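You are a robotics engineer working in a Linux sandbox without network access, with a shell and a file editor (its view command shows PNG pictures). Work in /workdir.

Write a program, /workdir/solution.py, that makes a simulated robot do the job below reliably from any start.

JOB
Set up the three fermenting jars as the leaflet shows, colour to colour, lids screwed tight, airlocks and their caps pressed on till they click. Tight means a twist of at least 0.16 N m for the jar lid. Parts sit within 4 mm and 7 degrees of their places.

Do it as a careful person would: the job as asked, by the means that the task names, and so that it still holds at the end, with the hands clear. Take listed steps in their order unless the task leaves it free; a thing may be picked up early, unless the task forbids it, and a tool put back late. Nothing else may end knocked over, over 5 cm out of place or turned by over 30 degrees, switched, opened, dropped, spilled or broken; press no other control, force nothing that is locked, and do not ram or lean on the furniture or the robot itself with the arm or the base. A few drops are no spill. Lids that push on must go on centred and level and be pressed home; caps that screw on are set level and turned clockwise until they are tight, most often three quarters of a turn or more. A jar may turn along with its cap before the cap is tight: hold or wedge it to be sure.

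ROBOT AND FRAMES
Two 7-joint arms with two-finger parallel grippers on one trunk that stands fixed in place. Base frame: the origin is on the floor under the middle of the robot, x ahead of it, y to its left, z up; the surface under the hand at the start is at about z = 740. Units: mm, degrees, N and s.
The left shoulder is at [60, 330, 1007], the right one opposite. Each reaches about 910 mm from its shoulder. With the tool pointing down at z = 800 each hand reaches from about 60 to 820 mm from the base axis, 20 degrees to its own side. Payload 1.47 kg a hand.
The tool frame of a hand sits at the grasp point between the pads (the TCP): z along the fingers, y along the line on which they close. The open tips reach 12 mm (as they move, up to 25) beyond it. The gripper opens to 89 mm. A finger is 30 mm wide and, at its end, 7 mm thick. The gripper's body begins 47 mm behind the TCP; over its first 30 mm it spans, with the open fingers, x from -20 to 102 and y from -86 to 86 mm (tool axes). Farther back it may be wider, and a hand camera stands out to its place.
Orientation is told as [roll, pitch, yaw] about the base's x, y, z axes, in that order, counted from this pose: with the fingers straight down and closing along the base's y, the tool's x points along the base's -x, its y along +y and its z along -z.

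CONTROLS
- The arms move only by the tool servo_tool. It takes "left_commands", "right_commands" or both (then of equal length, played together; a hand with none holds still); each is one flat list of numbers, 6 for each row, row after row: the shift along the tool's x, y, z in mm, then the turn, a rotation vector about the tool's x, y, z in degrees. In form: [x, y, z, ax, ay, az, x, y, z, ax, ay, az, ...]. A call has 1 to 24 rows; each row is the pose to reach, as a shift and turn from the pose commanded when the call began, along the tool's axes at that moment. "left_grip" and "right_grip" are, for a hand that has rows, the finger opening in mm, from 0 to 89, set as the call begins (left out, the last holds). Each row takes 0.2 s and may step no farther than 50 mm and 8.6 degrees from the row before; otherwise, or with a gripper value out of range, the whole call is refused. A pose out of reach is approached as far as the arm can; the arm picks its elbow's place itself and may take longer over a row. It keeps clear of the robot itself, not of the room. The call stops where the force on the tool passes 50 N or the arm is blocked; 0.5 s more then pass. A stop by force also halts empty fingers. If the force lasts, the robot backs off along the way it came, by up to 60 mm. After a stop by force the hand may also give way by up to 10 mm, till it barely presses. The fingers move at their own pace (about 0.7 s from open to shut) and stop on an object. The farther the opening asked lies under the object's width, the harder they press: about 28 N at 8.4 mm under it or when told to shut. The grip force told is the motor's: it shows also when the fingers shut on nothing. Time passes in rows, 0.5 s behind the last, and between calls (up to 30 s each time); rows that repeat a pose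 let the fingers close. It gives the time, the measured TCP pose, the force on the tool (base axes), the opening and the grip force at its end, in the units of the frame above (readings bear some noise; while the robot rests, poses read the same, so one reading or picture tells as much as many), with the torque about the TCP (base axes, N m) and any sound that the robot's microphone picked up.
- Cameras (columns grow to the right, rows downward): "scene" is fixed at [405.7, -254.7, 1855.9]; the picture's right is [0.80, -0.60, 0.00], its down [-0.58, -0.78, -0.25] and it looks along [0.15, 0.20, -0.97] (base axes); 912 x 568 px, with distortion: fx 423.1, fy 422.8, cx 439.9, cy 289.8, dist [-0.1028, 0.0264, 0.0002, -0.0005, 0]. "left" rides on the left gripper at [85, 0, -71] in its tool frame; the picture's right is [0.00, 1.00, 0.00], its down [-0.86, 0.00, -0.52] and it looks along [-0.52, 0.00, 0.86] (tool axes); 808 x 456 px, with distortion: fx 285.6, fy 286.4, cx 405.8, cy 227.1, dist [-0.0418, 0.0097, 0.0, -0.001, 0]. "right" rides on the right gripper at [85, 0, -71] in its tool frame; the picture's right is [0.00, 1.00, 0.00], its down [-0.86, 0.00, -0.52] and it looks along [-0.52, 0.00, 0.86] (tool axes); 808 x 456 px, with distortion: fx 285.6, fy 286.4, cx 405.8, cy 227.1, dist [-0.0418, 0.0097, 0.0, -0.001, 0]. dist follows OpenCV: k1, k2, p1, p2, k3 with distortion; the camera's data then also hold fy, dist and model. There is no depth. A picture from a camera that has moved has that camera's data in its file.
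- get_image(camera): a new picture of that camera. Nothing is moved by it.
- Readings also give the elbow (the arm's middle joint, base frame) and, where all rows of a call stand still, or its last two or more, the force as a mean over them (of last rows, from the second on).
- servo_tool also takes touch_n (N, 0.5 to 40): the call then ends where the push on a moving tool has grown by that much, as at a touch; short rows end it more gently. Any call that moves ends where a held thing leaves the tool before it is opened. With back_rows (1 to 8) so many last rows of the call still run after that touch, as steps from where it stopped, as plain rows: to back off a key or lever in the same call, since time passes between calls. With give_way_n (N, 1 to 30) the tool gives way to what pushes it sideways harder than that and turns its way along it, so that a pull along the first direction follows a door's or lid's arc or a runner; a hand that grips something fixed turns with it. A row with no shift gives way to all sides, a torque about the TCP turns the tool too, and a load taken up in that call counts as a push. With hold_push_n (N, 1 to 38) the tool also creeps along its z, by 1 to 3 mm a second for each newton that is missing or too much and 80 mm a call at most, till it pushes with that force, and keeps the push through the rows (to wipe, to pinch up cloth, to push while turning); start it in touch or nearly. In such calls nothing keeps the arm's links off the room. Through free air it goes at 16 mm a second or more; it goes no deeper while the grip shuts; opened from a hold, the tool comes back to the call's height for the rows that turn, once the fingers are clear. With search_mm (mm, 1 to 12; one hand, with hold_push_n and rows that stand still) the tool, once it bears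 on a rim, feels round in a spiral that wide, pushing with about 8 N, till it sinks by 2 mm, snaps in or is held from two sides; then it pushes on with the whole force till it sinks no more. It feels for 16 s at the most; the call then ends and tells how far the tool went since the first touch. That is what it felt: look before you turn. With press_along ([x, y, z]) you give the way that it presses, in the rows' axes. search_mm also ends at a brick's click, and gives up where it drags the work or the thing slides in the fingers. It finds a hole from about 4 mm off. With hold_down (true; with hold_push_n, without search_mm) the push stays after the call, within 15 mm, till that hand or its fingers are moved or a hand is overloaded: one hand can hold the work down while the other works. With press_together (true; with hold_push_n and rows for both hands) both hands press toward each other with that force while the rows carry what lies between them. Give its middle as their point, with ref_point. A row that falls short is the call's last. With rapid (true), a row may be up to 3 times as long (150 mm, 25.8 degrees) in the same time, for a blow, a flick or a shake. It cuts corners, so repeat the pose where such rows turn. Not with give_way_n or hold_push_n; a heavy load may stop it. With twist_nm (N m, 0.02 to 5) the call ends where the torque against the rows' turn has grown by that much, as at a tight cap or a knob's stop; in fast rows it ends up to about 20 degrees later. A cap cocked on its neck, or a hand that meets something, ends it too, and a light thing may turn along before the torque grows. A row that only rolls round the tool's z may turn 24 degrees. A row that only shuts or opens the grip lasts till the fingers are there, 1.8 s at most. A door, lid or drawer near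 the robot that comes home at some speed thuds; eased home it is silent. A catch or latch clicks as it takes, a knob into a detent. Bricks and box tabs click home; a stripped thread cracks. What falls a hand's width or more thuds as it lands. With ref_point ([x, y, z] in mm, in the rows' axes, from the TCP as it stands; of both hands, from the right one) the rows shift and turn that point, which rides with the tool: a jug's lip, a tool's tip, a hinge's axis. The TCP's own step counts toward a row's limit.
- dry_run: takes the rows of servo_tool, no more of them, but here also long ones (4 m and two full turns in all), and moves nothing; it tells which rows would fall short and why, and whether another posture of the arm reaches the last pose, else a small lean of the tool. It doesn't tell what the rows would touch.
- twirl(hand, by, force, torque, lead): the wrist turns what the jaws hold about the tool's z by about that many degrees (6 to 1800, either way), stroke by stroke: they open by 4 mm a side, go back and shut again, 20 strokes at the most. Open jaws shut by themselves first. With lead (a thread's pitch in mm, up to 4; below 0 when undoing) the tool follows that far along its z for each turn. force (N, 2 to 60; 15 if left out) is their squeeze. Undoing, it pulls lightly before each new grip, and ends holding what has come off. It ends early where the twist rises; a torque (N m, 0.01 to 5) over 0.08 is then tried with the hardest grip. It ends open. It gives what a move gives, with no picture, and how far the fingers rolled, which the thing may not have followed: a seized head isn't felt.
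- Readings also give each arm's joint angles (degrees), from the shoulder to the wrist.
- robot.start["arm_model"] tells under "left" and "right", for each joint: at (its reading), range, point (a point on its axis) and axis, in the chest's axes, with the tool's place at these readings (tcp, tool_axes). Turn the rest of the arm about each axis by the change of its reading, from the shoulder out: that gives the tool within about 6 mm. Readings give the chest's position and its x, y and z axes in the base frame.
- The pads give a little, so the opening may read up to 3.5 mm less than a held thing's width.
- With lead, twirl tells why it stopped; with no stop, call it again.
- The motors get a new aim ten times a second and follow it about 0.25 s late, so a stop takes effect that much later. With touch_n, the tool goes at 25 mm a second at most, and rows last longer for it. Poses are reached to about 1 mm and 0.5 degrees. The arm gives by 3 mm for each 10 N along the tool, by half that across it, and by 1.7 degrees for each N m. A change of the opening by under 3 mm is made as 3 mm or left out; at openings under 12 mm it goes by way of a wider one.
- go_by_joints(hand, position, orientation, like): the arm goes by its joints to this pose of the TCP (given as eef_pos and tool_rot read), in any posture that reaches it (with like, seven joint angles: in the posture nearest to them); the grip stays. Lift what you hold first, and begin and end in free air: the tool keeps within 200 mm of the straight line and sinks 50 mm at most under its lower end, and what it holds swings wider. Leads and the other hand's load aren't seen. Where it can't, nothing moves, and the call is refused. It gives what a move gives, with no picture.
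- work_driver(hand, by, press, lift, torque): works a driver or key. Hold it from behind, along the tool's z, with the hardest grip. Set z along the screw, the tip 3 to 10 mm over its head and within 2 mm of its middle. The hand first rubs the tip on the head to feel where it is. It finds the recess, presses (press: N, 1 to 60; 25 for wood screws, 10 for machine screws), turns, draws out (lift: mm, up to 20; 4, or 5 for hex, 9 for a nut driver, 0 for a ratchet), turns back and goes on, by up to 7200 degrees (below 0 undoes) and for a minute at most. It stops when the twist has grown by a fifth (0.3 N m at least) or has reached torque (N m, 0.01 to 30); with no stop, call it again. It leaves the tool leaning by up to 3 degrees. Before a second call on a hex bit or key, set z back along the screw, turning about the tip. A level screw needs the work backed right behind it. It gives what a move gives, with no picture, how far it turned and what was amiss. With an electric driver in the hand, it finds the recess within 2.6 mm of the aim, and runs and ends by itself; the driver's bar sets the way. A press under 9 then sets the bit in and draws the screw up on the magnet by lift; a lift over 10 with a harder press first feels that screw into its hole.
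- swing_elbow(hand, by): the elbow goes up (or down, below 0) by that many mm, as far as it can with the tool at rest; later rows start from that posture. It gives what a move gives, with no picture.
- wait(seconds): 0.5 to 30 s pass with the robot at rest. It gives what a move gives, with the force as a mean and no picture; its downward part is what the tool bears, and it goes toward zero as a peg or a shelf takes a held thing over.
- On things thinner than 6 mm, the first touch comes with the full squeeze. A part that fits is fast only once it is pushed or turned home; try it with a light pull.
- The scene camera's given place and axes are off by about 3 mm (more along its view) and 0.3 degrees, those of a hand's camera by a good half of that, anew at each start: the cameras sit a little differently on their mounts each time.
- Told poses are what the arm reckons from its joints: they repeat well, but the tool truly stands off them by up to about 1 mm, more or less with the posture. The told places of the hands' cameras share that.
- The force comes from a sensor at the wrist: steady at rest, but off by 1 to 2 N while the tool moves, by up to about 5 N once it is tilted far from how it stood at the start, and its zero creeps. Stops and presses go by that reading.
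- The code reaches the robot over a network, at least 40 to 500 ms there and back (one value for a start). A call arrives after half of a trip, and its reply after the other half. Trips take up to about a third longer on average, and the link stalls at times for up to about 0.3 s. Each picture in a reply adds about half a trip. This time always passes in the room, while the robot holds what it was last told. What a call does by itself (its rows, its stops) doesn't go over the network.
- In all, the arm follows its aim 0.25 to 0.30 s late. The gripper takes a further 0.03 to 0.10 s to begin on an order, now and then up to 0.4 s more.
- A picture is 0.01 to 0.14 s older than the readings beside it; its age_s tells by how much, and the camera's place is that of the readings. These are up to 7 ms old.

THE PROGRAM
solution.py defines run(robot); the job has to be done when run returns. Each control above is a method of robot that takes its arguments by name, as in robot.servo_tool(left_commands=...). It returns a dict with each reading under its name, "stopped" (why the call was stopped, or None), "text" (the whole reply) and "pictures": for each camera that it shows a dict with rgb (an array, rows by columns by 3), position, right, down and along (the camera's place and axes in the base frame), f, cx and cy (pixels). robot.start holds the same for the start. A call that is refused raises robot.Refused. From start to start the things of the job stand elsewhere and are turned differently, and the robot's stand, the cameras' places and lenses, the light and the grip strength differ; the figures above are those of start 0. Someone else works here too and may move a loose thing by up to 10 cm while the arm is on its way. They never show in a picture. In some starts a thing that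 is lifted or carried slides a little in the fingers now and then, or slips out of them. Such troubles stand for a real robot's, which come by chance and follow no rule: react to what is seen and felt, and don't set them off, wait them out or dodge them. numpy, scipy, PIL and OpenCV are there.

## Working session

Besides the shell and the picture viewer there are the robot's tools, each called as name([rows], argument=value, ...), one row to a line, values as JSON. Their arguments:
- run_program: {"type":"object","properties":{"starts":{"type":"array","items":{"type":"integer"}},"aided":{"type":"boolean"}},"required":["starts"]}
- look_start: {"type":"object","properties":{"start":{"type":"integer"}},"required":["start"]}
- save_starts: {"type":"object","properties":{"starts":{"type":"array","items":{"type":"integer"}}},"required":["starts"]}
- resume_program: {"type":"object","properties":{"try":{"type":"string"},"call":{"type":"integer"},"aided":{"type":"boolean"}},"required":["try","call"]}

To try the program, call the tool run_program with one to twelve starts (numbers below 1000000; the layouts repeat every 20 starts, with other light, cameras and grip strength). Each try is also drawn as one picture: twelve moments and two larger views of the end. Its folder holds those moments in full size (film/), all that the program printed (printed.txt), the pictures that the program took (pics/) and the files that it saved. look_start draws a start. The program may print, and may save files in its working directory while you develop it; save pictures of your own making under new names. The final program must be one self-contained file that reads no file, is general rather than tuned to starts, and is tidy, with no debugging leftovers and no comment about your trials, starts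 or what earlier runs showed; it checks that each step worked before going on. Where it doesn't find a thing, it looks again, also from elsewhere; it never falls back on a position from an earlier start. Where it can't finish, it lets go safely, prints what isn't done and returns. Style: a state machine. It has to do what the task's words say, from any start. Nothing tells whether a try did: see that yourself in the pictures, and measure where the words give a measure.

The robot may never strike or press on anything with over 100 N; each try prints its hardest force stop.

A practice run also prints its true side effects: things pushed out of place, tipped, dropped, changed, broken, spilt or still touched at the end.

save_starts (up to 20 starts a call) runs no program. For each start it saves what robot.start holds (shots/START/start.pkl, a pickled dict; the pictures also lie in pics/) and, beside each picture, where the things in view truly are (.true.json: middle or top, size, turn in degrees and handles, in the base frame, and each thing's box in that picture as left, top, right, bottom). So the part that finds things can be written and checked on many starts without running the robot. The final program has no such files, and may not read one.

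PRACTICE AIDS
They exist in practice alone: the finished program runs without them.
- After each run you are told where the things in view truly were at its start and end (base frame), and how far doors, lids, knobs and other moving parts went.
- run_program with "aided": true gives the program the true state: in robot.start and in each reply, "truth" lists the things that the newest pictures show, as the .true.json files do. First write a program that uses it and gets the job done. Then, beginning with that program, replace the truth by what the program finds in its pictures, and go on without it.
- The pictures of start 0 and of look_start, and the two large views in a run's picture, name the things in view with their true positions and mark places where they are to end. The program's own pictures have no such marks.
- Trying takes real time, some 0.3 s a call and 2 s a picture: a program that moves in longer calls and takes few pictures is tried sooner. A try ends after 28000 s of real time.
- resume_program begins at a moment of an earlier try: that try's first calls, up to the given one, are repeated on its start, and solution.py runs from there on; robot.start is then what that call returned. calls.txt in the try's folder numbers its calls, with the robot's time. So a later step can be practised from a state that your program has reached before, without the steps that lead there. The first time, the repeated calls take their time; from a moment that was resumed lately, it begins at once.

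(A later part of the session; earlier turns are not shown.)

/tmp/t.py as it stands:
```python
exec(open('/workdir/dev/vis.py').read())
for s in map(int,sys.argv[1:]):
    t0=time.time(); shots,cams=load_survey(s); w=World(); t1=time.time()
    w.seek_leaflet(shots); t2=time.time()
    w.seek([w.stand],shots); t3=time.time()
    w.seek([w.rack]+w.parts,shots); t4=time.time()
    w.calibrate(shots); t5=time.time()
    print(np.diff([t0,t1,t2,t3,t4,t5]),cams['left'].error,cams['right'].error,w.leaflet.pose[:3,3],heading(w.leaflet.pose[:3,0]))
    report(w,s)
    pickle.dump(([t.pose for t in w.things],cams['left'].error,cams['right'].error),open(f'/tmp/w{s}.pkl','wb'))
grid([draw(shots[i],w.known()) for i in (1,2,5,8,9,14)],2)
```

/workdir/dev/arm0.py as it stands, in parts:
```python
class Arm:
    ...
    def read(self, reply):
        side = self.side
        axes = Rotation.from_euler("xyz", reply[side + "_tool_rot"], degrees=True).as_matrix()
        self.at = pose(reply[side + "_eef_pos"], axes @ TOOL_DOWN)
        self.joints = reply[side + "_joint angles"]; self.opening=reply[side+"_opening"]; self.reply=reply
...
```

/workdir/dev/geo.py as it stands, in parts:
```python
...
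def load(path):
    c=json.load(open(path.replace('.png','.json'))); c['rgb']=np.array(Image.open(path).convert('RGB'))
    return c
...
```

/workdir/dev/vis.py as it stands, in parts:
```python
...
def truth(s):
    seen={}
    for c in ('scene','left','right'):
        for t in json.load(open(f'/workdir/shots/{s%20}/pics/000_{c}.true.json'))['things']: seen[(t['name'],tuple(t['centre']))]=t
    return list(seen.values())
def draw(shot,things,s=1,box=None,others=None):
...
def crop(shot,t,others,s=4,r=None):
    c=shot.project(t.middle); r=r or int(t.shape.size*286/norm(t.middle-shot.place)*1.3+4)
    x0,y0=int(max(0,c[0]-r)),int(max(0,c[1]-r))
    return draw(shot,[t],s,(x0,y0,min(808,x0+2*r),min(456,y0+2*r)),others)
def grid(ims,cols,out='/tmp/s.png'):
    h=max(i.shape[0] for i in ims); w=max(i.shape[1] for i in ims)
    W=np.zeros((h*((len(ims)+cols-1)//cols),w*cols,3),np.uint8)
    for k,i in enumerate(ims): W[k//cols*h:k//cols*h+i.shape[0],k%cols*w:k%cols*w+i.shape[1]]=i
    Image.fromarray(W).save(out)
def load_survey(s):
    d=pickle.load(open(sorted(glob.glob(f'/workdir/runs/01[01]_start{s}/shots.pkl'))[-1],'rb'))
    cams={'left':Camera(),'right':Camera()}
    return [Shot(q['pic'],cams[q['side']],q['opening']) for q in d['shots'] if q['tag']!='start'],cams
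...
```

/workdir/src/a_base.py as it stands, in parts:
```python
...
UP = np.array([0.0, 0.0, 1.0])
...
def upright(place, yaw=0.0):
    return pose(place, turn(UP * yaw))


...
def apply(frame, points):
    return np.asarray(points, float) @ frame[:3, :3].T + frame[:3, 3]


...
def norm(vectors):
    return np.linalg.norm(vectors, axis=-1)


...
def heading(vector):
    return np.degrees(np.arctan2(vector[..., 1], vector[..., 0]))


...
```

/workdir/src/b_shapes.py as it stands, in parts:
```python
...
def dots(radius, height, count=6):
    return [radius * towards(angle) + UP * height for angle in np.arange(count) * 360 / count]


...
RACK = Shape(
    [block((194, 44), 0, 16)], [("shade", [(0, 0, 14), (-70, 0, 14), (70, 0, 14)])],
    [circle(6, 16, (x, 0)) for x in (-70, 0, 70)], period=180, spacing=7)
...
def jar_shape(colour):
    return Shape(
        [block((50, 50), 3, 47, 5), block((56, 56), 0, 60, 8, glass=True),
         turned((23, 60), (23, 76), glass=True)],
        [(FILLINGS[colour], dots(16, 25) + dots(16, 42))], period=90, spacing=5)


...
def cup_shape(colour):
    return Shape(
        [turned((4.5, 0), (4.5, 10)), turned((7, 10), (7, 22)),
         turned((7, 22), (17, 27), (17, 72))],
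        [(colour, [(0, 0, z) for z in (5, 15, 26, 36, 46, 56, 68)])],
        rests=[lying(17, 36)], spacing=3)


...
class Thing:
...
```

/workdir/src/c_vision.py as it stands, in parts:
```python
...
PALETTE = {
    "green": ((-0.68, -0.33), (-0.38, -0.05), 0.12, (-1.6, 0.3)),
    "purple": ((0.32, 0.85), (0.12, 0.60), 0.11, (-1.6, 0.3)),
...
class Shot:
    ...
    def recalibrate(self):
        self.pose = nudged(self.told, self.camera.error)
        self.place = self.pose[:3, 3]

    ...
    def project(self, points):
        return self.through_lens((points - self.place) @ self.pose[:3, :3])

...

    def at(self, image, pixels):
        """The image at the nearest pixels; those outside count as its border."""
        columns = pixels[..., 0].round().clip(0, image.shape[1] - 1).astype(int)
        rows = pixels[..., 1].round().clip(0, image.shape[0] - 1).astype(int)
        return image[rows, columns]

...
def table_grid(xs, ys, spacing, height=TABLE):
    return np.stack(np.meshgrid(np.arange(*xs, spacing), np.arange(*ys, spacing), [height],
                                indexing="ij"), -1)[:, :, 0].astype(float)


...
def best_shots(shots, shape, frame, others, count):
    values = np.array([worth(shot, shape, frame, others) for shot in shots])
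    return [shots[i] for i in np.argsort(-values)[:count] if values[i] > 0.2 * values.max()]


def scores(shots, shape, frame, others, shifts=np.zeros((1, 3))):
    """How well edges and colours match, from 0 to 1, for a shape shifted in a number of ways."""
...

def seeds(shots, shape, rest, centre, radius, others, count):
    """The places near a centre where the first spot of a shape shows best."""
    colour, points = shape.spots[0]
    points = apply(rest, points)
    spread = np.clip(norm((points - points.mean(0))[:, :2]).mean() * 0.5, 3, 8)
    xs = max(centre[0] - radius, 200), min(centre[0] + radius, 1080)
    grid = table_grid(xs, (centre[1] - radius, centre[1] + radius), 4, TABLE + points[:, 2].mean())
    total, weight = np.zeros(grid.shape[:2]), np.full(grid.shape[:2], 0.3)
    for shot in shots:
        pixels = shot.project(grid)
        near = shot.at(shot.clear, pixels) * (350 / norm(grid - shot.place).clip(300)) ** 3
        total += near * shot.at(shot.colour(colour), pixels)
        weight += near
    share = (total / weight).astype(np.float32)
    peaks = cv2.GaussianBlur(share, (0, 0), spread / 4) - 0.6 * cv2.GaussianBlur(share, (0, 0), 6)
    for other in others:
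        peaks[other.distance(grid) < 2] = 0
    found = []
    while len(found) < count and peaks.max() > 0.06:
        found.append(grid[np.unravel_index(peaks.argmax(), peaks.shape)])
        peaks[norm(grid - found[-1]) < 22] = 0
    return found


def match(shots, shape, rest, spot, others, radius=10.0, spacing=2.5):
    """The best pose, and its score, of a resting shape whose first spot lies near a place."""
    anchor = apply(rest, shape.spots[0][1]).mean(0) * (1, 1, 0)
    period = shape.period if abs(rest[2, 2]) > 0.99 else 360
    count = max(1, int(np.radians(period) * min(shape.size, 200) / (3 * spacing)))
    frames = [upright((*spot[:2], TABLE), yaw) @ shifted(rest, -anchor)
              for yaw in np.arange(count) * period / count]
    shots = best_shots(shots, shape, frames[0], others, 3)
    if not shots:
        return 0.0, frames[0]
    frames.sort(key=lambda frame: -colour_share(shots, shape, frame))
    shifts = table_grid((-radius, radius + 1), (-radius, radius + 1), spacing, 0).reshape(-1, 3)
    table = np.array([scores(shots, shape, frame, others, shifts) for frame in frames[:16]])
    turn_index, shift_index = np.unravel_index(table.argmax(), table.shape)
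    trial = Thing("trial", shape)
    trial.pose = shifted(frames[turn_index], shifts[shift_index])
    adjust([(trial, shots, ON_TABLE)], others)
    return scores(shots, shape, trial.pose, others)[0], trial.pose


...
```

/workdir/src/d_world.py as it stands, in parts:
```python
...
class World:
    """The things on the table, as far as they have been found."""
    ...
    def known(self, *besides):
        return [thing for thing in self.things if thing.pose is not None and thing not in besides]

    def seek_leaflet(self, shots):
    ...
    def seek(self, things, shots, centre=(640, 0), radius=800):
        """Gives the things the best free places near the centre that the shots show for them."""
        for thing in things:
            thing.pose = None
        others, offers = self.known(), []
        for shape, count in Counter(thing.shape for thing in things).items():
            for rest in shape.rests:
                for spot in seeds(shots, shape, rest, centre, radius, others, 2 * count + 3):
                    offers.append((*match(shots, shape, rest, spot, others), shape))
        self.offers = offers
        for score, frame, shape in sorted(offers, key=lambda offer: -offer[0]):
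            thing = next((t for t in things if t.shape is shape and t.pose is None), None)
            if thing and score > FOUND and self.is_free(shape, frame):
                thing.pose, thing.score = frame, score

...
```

View /tmp/s.png

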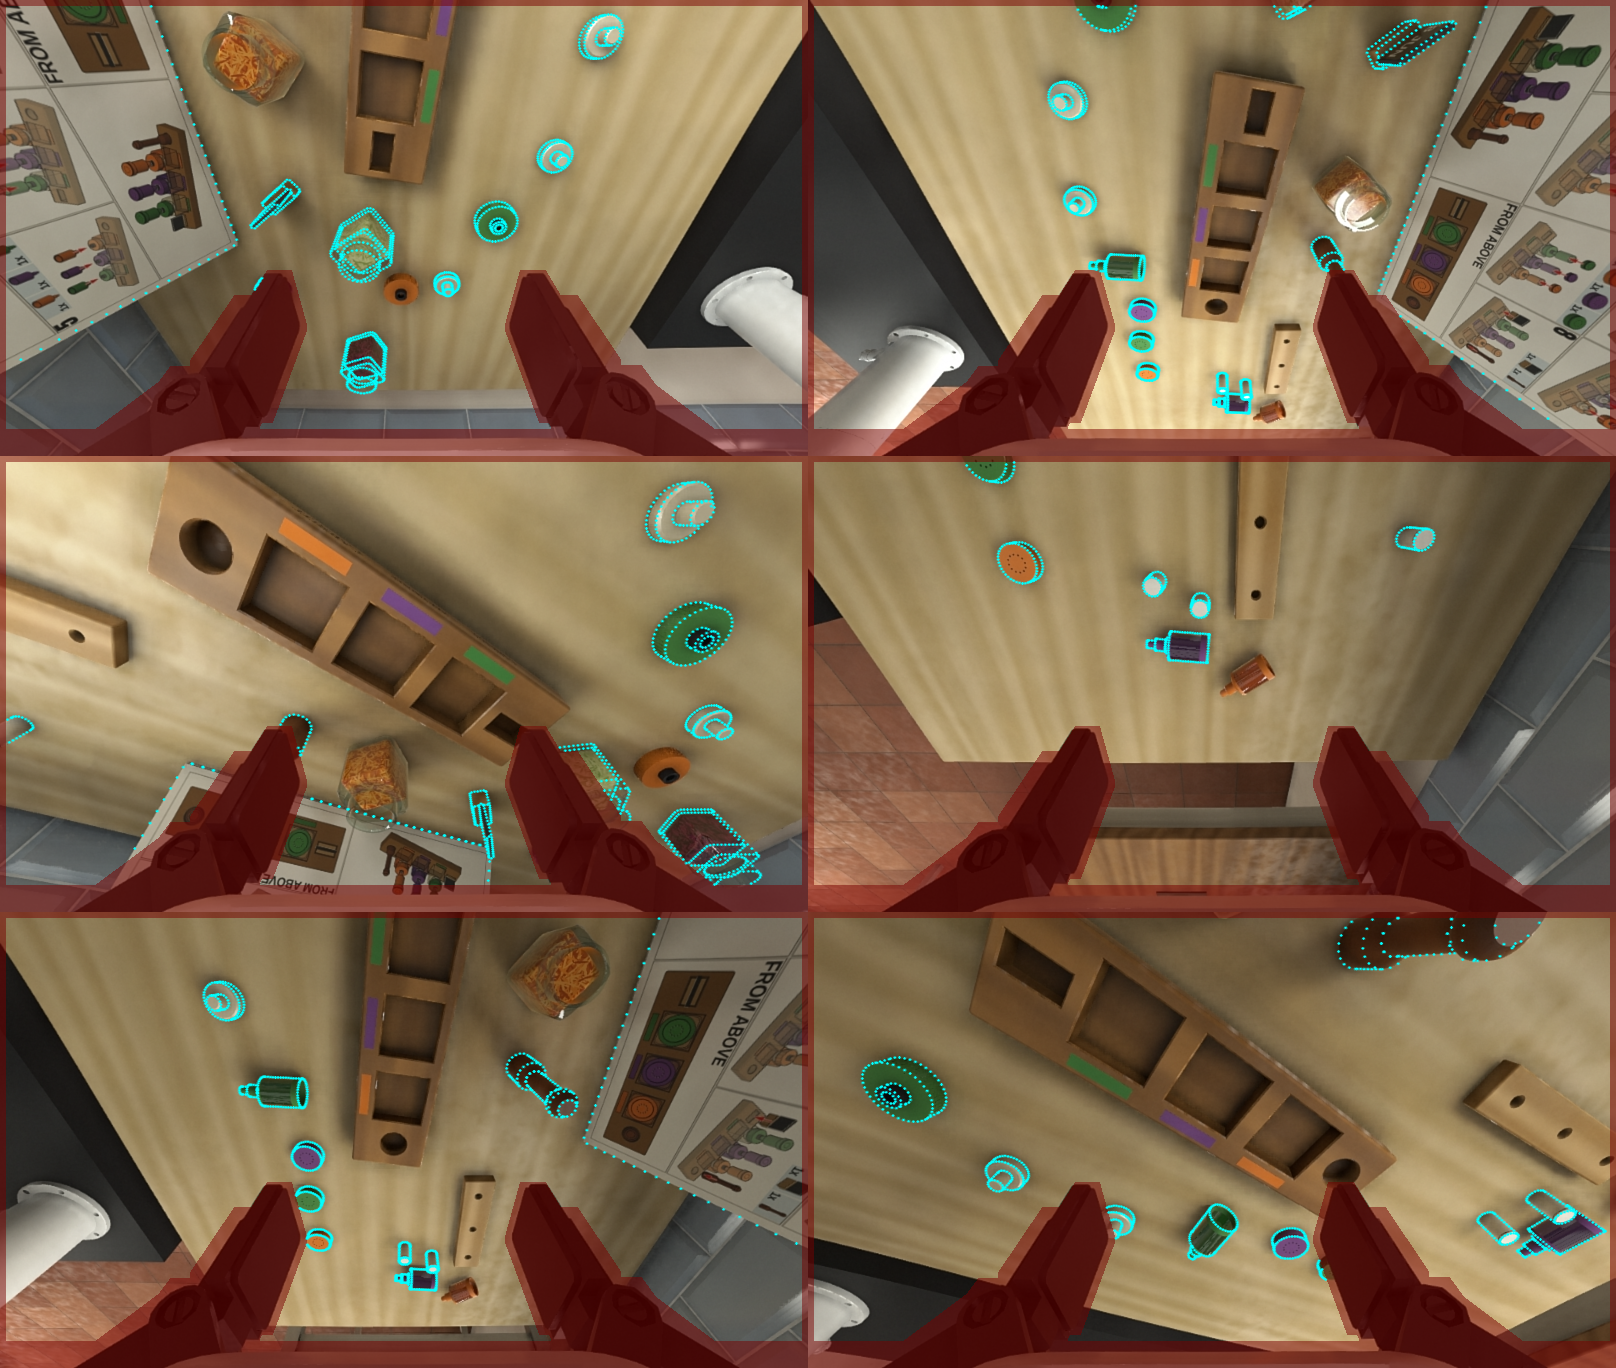

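```bash
cd /workdir; cat > /tmp/u.py <<'E'
exec(open('/workdir/dev/vis.py').read())
shots,cams=load_survey(int(sys.argv[1])); w=World(); w.seek_leaflet(shots)
for t in (w.stand,w.rack,w.jars[2],w.lids[2],w.cups[2]):
    print(t.name)
    for sp in seeds(shots,t.shape,t.shape.rests[0],(640,0),800,w.known(),8):
        sc,f=match(shots,t.shape,t.shape.rests[0],sp,w.known()); print('  ',sp,round(sc,2),f[:3,3],heading(f[:3,0]).round())
E
export OMP_NUM_THREADS=1; python /tmp/u.py 0
```

```text
stand
   [900. -92. 770.] 0.06 [950.69 -93.94 740.  ] -84.0
   [ 496. -204.  770.] 0.03 [ 537.31 -239.14  740.  ] -129.0
   [ 664. -484.  770.] 0.04 [ 708.71 -492.75  740.  ] -87.0
   [804. 308. 770.] 0.01 [832.49 295.71 740.  ] -117.0
   [ 632. -480.  770.] 0.02 [ 652.6  -454.58  740.  ] -28.0
   [588. -36. 770.] 0.66 [624.36 -52.74 740.  ] -99.0
   [828. 320. 770.] 0.02 [824.8  279.32 740.  ] -177.0
   [584. -60. 770.] 0.65 [624.16 -53.44 740.  ] -99.0
rack
   [ 604. -200.  754.] 0.04 [ 593.79 -203.    740.  ] 83.0
   [884.  80. 754.] 0.12 [889.89  89.51 740.  ] 79.0
   [752. -96. 754.] 0.05 [ 754.87 -103.98  740.  ] 162.0
   [648.  92. 754.] 0.07 [643.35 100.53 740.  ] 79.0
   [ 628. -144.  754.] 0.1 [ 630.69 -133.8   740.  ] 79.0
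   [640. -68. 754.] 0.12 [642.88 -66.62 740.  ] 80.0
   [892. -16. 754.] 0.17 [884.96  -8.61 740.  ] 96.0
   [656.  12. 754.] 0.09 [653.84   8.77 740.  ] 80.0
carrot jar
   [872.  -16.  773.5] 0.13 [882.07 -25.91 740.  ] 32.0
   [616.  100.  773.5] 0.18 [623.58  92.75 740.  ] 81.0
   [ 572.  -192.   773.5] 0.07 [ 582.15 -199.64  740.  ] 50.0
   [672.   88.  773.5] 0.04 [664.25  97.67 740.  ] 82.0
   [612.   76.  773.5] 0.04 [622.29  68.49 740.  ] 8.0
   [ 576.  -164.   773.5] 0.06 [ 583.39 -173.76  740.  ] 8.0
   [860.   72.  773.5] 0.01 [852.8   82.73 740.  ] 10.0
   [884.  160.  773.5] 0.05 [894.26 153.61 740.  ] 26.0
orange lid
   [ 472.  -388.   754.5] 0.24 [ 474.35 -394.14  740.  ] 0.0
   [740.   -4.  754.5] 0.12 [750.39  -4.17 740.  ] -0.0
   [892.  -16.  754.5] 0.1 [900.76  -5.89 740.  ] 0.0
   [884.   84.  754.5] 0.11 [886.72  90.34 740.  ] -0.0
   [ 572.  -132.   754.5] 0.01 [ 571.77 -122.46  740.  ] -0.0
   [756.   12.  754.5] 0.12 [756.17   1.61 740.  ] -0.0
   [676.   96.  754.5] 0.1 [665.91  96.19 740.  ] -0.0
   [620.  112.  754.5] 0.06 [617.85 101.87 740.  ] 0.0
orange airlock
   [ 476. -384.  757.] 0.14 [ 441.92 -367.57  757.  ] 147.0
   [740.  -4. 757.] 0.1 [726.29 -28.24 757.  ] -126.0
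   [888. -16. 757.] 0.14 [901.69 -56.61 757.  ] -81.0
   [880.  80. 757.] 0.1 [900.2  119.67 757.  ] 73.0
   [ 572. -132.  757.] 0.05 [ 563.18 -171.04  757.  ] 60.0
   [756.  12. 757.] 0.17 [774.43  50.04 757.  ] 59.0
   [676.  96. 757.] 0.11 [691.23 117.89 757.  ] -119.0
   [620. 108. 757.] 0.08 [660.41 102.96 757.  ] -5.0
```

```bash
cd /workdir; cat > /tmp/u.py <<'E'
exec(open('/workdir/dev/vis.py').read())
shots,cams=load_survey(0)
for nm,P in (('lid',np.array(dots(19,0))+[610,293,754.5]),('cap',np.array(dots(13,0))+[471,-390,752]),('cup',np.array(dots(6,0))+[700,-545,760]),('carrot',np.array(dots(14,0))+[758,-1,775])):
  for sh in shots:
    px=sh.project(P); ok=sh.at(sh.clear,px)
    if ok.sum()>3: print(nm,np.median(np.array([sh.at(c,px[ok]) for c in sh.shades]),1),np.median(sh.at(sh.rgb,px[ok]),0))
E
python /tmp/u.py 0
```

```text
lid [ 0.09 -0.04 -0.24] [133.94  91.77  55.53]
lid [ 0.22 -0.16 -0.33] [119.2   88.08  49.45]
lid [ 0.1  -0.   -0.15] [130.25 103.29  71.35]
lid [ 0.34 -0.24 -0.43] [113.19  72.16  27.3 ]
lid [ 0.21 -0.15 -0.31] [115.6   82.24  44.3 ]
lid [ 0.21 -0.16 -0.4 ] [90.97 61.14 31.77]
lid [ 0.2  -0.16 -0.33] [85.65 60.57 30.09]
cap [ 0.33 -0.37 -0.27] [242.87 155.75  74.26]
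cap [ 0.28 -0.34 -0.27] [252.26 167.54  82.94]
cap [ 0.37 -0.34 -0.24] [181.4  105.01  49.16]
cap [ 0.37 -0.43 -0.27] [196.34 118.16  49.7 ]
cap [ 0.39 -0.46 -0.27] [190.77 108.77  44.47]
cap [ 0.39 -0.5  -0.3 ] [192.13 108.44  42.75]
cap [ 0.38 -0.45 -0.23] [194.4  112.5   47.08]
cup [ 0.28 -0.09 -0.36] [189.53 122.1   78.25]
cup [ 0.24 -0.2  -0.14] [172.75 117.93  66.36]
cup [ 0.27 -0.18 -0.23] [172.01 110.77  62.03]
cup [ 0.39 -0.41 -0.43] [147.91  82.66  35.57]
carrot [ 0.34 -0.42 -0.25] [143.27  94.31  42.49]
carrot [0.05 0.12 0.35] [192.71 165.77 138.58]
carrot [ 0.3  -0.22 -0.44] [130.25  82.66  44.25]
carrot [ 0.31 -0.36 -0.21] [132.36  86.58  40.22]
carrot [ 0.24 -0.29 -0.15] [122.51  83.19  43.21]
carrot [ 0.28 -0.34 -0.19] [146.38  98.23  49.2 ]
carrot [ 0.27 -0.38 -0.14] [107.13  70.47  34.37]
carrot [ 0.27 -0.39 -0.2 ] [94.49 65.04 30.37]
carrot [ 0.35 -0.28 -0.33] [105.01  61.61  29.51]
carrot [ 0.29 -0.38 -0.21] [97.96 55.65 23.31]
```

```bash
cd /workdir; python - <<'E'
s=open('src/c_vision.py').read()
a=s.index('def seeds('); b=s.index('def match(')
s=s[:a]+'''class Chart:
    """What the shots show on the table around a centre, where no known thing is in the way."""

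    def __init__(self, shots, centre, radius, known):
        self.shots, self.open = shots, [shot.without(known) for shot in shots]
        self.grid = table_grid((max(centre[0] - radius, 180), min(centre[0] + radius, 1100)),
                               (centre[1] - radius, centre[1] + radius), 4)
        self.on_table = cv2.GaussianBlur(self.share("table", 0), (0, 0), 10) > 0.15

    def share(self, colour, height):
        """How much of a colour shows at each place of the grid, at some height over the table."""
        points = self.grid + UP * height
        total, weight = np.zeros(points.shape[:2]), np.full(points.shape[:2], 0.1)
        for shot, mask in zip(self.shots, self.open):
            pixels = shot.project(points)
            near = shot.at(mask, pixels) * (350 / norm(points - shot.place).clip(300)) ** 3
            total += near * shot.at(shot.colour(colour), pixels)
            weight += near
        return (total / weight).astype(np.float32)

    def seeds(self, shape, rest, count):
        """The places where the first spot of a resting shape shows best."""
        colour, points = shape.spots[0]
        points = apply(rest, points)
        radii = norm((points - points.mean(0))[:, :2])
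        reach = norm(table_grid((-56, 57), (-56, 57), 4, 0))
        inner, outer = reach < max(radii.mean(), 4.5), abs(reach - radii.max() - 20) < 4
        peaks = cv2.filter2D(self.share(colour, points[:, 2].mean()), -1,
                             inner / inner.sum() - 0.7 * outer / outer.sum()) * self.on_table
        found = []
        while len(found) < count and peaks.max() > 0.08:
            found.append(self.grid[np.unravel_index(peaks.argmax(), peaks.shape)])
            peaks[norm(self.grid - found[-1]) < 26] = 0
        return found


'''+s[b:]
s=s.replace('''    def at(self, image''','''    def without(self, things):
        """The pixels that show neither the hand nor one of the things."""
        mask = self.clear.astype(np.uint8)
        for thing in things:
            pixels = self.project(apply(thing.pose, thing.shape.points))
            cv2.fillConvexPoly(mask, cv2.convexHull(pixels.round().astype(np.int32)), 0)
        return mask

    def at(self, image''')
s=s.replace('''    "green": ((''','''    "table": ((-0.02, -0.04), (0.0, 0.04), 0.04, (-0.4, 0.3)),
    "green": ((''',1)
open('src/c_vision.py','w').write(s)
s=open('src/b_shapes.py').read()
s=s.replace('''[("shade", [(0, 0, 14), (-70, 0, 14), (70, 0, 14)])]''','''[("shade", [(0, 0, 14)]), ("shade", [(-70, 0, 14), (70, 0, 14)])]''')
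open('src/b_shapes.py','w').write(s)
s=open('src/d_world.py').read()
s=s.replace('''        others, offers = self.known(), []
''','''        others, offers = self.known(), []
        chart = Chart(shots, centre, radius, others)
''').replace("seeds(shots, shape, rest, centre, radius, others, 2 * count + 3)","chart.seeds(shape, rest, count + 4)")
open('src/d_world.py','w').write(s)
s=open('/tmp/t.py').read()
s=s.replace("w.seek([w.rack]+w.parts,shots);","w.seek(w.parts,shots); print('miss',[t.name for t in w.parts if t.pose is None]); w.seek([t for t in w.things[2:] if t.pose is None],shots);")
open('/tmp/t.py','w').write(s)
E
export OMP_NUM_THREADS=1; (python /tmp/t.py 0 1 2 3 4 > /tmp/o1 2>&1 &  python /tmp/t.py 5 6 7 8 9 > /tmp/o2 2>&1; wait); cat /tmp/o1 /tmp/o2
```

```text
miss ['carrot jar', 'orange airlock']
[ 0.24  0.73  2.45 12.85  1.49] [ 0.41  0.8  -0.45 -0.08  0.05 -0.1 ] [0.07 1.95 0.07 0.02 0.03 0.01] [860.52  10.74 742.02] -89.52725077830557
0 leaflet:0.00@936,11 !!stand MISSING rack:0.25@726,-285 cabbage jar:0.33/0.8 beetroot jar:0.36/0.5 !!carrot jar MISSING weight:0.70/0.7 weight:0.61/0.7 weight:0.52/0.2 green lid:0.62/0.6 purple lid:0.57/0.8 orange lid:0.60@628,302 green airlock:0.37/1.6 purple airlock:0.41@636,-485 !!orange airlock MISSING bell:0.52/0.6 bell:0.50/0.9 bell:0.46/0.4 green cap:0.66/1.1 purple cap:0.67@484,-219 orange cap:0.69@471,-390 slate:0.44/0.8 tamper:0.36/0.8 !!unmatched jar stand [620.0, -50.0, 755.0] !!unmatched carrot jar [758.0, -1.0, 778.0]
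miss ['carrot jar', 'orange airlock']
[ 0.24  0.58  2.44 11.64  1.5 ] [ 0.36  2.04  0.93  0.27  0.07 -0.05] [ 0.78  0.83 -2.19 -0.13  0.1   0.02] [856.5  -46.07 741.98] -90.15060279010316
1 leaflet:0.00@931,-46 stand:0.58/0.7 !!rack MISSING cabbage jar:0.28/2.5 beetroot jar:0.33/0.3 !!carrot jar MISSING weight:0.52/0.9 weight:0.49/1.5 weight:0.39/2.8 green lid:0.55/0.5 purple lid:0.53/0.2 orange lid:0.53@579,347 green airlock:0.22@414,-259 purple airlock:0.22@535,-412 !!orange airlock MISSING bell:0.45/1.1 bell:0.35/0.8 bell:0.34/0.6 green cap:0.65/0.7 purple cap:0.71@534,-331 orange cap:0.48@688,-235 slate:0.33/2.5 tamper:0.43/1.1 !!unmatched carrot jar [429.0, 80.0, 778.0] !!unmatched airlock cup [406.0, -284.0, 757.0]
miss ['orange airlock']
[ 0.12  0.53  2.43 11.45  1.75] [ 0.24  1.05 -0.9  -0.08 -0.02  0.02] [ 1.02  0.81  0.18 -0.14  0.04 -0.08] [ 842.64 -141.63  742.01] -85.07514945587124
2 leaflet:0.00@917,-135 stand:0.62/0.8 rack:0.50@686,-439 cabbage jar:0.40/0.8 beetroot jar:0.42/0.8 carrot jar:0.40/1.4 weight:0.63/1.0 weight:0.56/0.9 weight:0.56/0.7 green lid:0.53/0.3 purple lid:0.56/0.4 orange lid:0.58@394,-51 green airlock:0.22@384,-273 purple airlock:0.29@357,-212 !!orange airlock MISSING bell:0.57/0.2 bell:0.49/0.2 bell:0.42/0.8 green cap:0.68/1.0 purple cap:0.61@851,-413 orange cap:0.68@694,-101 slate:0.42/1.0 tamper:0.47/0.9 !!unmatched airlock cup [381.0, -299.0, 757.0]
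miss ['carrot jar', 'orange airlock', 'orange cap']
[ 0.11  0.55  2.36 11.86  1.35] [-0.05 -0.41 -1.14  0.08 -0.13 -0.07] [ 0.09 -0.14  0.39 -0.23 -0.02  0.04] [1025.12    7.07  742.  ] -37.665048155050904
3 leaflet:0.00@1071,66 !!stand MISSING rack:0.27@692,-448 cabbage jar:0.38/2.7 beetroot jar:0.36/2.3 !!carrot jar MISSING weight:0.54/3.2 weight:0.53/2.6 weight:0.40/1.9 green lid:0.51/2.5 purple lid:0.58/1.4 orange lid:0.52@372,302 green airlock:0.45/0.9 purple airlock:0.42@650,-460 !!orange airlock MISSING bell:0.54/1.0 bell:0.51/0.4 bell:0.46/0.9 green cap:0.47/1.2 purple cap:0.75@492,-207 !!orange cap MISSING slate:0.50/0.9 tamper:0.44/1.0 !!unmatched jar stand [595.0, 102.0, 755.0] !!unmatched carrot jar [792.0, 361.0, 778.0]
miss ['orange airlock']
[ 0.11  0.61  2.29 11.29  1.75] [-0.21 -0.37 -0.57 -0.27  0.07  0.14] [-1.81 -0.15 -1.29 -0.17 -0.02  0.01] [850.14 -94.02 742.03] -87.1144900345111
4 leaflet:0.00@925,-90 stand:0.55/0.4 rack:0.47@724,-355 cabbage jar:0.42/1.9 beetroot jar:0.50/2.5 carrot jar:0.27/7.6 weight:0.68/1.6 weight:0.60/1.4 weight:0.50/1.5 green lid:0.69/1.9 purple lid:0.66/1.3 orange lid:0.59@776,40 green airlock:0.38/0.3 purple airlock:0.34@411,-413 !!orange airlock MISSING bell:0.51/0.6 bell:0.45/2.0 bell:0.43/0.5 green cap:0.56/1.6 purple cap:0.60@781,-521 orange cap:0.68@562,-409 slate:0.53/2.0 tamper:0.35/2.7 !!unmatched carrot jar [662.0, 436.0, 778.0]
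miss ['orange airlock', 'orange cap', 'slate']
[ 0.26  0.73  2.7  12.34  1.67] [-0.62 -0.74 -0.42 -0.04 -0.05 -0.01] [-1.39  0.01  0.19 -0.02  0.25  0.06] [ 847.27 -146.78  742.04] -89.74647892349248
5 leaflet:0.00@922,-146 stand:0.70/0.9 rack:0.33@726,-523 cabbage jar:0.41/2.1 beetroot jar:0.48/0.9 carrot jar:0.29/1.5 weight:0.59/0.7 weight:0.55/0.6 weight:0.53/1.3 green lid:0.63/1.7 purple lid:0.62/1.8 orange lid:0.66@545,145 green airlock:0.55/1.6 purple airlock:0.42@723,-227 !!orange airlock MISSING bell:0.64/1.7 bell:0.53/1.3 bell:0.28/0.6 green cap:0.58/1.1 purple cap:0.69@441,-99 orange cap:0.45@707,-306 !!slate MISSING tamper:0.42/1.4 !!unmatched date slate [791.0, -375.0, 770.0]
miss ['orange airlock']
[ 0.23  0.53  2.26 11.29  1.73] [ 0.27  1.32  2.21  0.2   0.06 -0.09] [ 0.36 -0.93 -2.41 -0.16  0.09 -0.13] [ 857.96 -167.24  742.01] -90.75931289944435
6 leaflet:0.00@933,-168 stand:0.65/1.9 !!rack MISSING cabbage jar:0.41/1.4 beetroot jar:0.46/1.1 carrot jar:0.22/12.9 weight:0.56/2.5 weight:0.55/2.3 weight:0.30/3.3 green lid:0.64/2.1 purple lid:0.52/1.7 orange lid:0.55@379,240 green airlock:0.46/0.8 purple airlock:0.31@771,-299 orange airlock:0.26@536,-582 bell:0.46/2.0 bell:0.40/0.7 bell:0.39/0.4 green cap:0.53/1.8 purple cap:0.61@828,-429 orange cap:0.60@554,-402 slate:0.43/1.4 tamper:0.42/0.3 !!unmatched carrot jar [470.0, 10.0, 778.0]
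miss ['orange airlock', 'orange cap', 'slate']
[ 0.11  0.54  2.43 12.06  1.48] [ 0.72 -0.16  0.86  0.05 -0.01  0.04] [ 0.46  1.4  -1.05 -0.13 -0.11  0.07] [859.94 -50.41 742.  ] -89.57003798139364
7 leaflet:0.00@935,-50 stand:0.67/1.1 !!rack MISSING cabbage jar:0.43/0.7 beetroot jar:0.41/3.3 carrot jar:0.33/0.4 weight:0.61/0.3 weight:0.44/0.8 weight:0.43/0.7 green lid:0.61/0.5 purple lid:0.63/1.1 orange lid:0.59@507,253 green airlock:0.35/2.2 purple airlock:0.43@719,-123 !!orange airlock MISSING bell:0.48/0.2 bell:0.44/1.4 bell:0.34/1.3 green cap:0.58/1.2 purple cap:0.66@447,-451 orange cap:0.39@811,-445 !!slate MISSING tamper:0.43/0.8 !!unmatched date slate [787.0, -265.0, 770.0]
miss ['orange airlock', 'orange cap']
[ 0.11  0.55  2.53 11.64  1.76] [-0.04  1.01 -0.67 -0.13 -0.15 -0.03] [ 0.22  0.23 -1.15 -0.05 -0.   -0.01] [828.09 -16.2  742.  ] -85.43817567753256
8 leaflet:0.00@903,-10 stand:0.62/0.9 rack:0.28@725,-424 cabbage jar:0.38/0.2 beetroot jar:0.37/0.8 carrot jar:0.36/3.3 weight:0.66/1.5 weight:0.59/0.9 weight:0.58/0.8 green lid:0.62/1.0 purple lid:0.45/0.8 orange lid:0.59@723,138 green airlock:0.55/0.5 purple airlock:0.41@573,-290 !!orange airlock MISSING bell:0.65/0.4 bell:0.58/1.3 bell:0.53/0.9 green cap:0.55/0.2 purple cap:0.78@486,-456 orange cap:0.56@811,-333 slate:0.42/1.4 tamper:0.49/0.3
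miss ['carrot jar']
[ 0.1   0.55  2.34 10.32  1.47] [-0.97 -0.04 -1.98  0.01  0.09 -0.1 ] [-0.84  1.47 -1.25 -0.08 -0.04  0.09] [943.78 -44.18 742.  ] -90.34037023138058
9 leaflet:0.00@1019,-45 !!stand MISSING rack:0.20@880,-198 cabbage jar:0.42/3.1 beetroot jar:0.45/0.6 !!carrot jar MISSING weight:0.66/0.1 weight:0.58/0.2 weight:0.57/0.2 green lid:0.66/0.8 purple lid:0.62/0.7 orange lid:0.70@705,242 green airlock:0.47/0.4 purple airlock:0.30@648,-378 orange airlock:0.28@714,3 bell:0.57/0.9 bell:0.52/1.5 bell:0.50/0.5 green cap:0.68/1.3 purple cap:0.75@643,-170 orange cap:0.69@746,-175 slate:0.49/0.4 tamper:0.43/0.9 !!unmatched jar stand [468.0, -25.0, 755.0] !!unmatched carrot jar [894.0, 243.0, 778.0]
```

```bash
cd /workdir; cat > /tmp/u.py <<'E'
exec(open('/workdir/dev/vis.py').read())
ims=[]
for s in (1,2,5,7):
  shots,cams=load_survey(s); P=pickle.load(open(f'/tmp/w{s}.pkl','rb')); cams['left'].error,cams['right'].error=P[1:]
  for sh in shots: sh.recalibrate()
  for q in truth(s):
    if q['name'] in('airlock cup','carrot jar','date slate'):
      t=Thing('x',{'airlock cup':cup_shape('green'),'carrot jar':jar_shape('orange'),'date slate':SLATE}[q['name']])
      t.pose=upright((*q['centre'][:2],740),q['yaw']+(180 if 'cup' in q['name'] else 0))@t.shape.rests[0]
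      B=best_shots(shots,t.shape,t.pose,[],3); print(s,q['name'],scores(B,t.shape,t.pose,[]),len(B))
      for sh in B[:2]:
        c=crop(sh,t,[],4,28); t2=Thing('x',t.shape); t2.pose=t.pose
        cc=sh.project(t.middle); x0,y0=int(max(0,cc[0]-28)),int(max(0,cc[1]-28))
        ims.append(cv2.resize(draw(sh,[],4,(x0,y0,x0+56,y0+56)),(190,190))); ims.append(cv2.resize(c,(190,190)))
grid(ims,8)
E
python /tmp/u.py 0
```

```text
1 carrot jar [0.3] 3
1 date slate [0.33] 3
1 airlock cup [0.38] 3
2 carrot jar [0.41] 3
2 date slate [0.41] 3
2 airlock cup [0.45] 3
5 carrot jar [0.33] 3
5 date slate [0.43] 3
5 airlock cup [0.54] 3
7 carrot jar [0.36] 3
7 date slate [0.48] 3
7 airlock cup [0.46] 3
```

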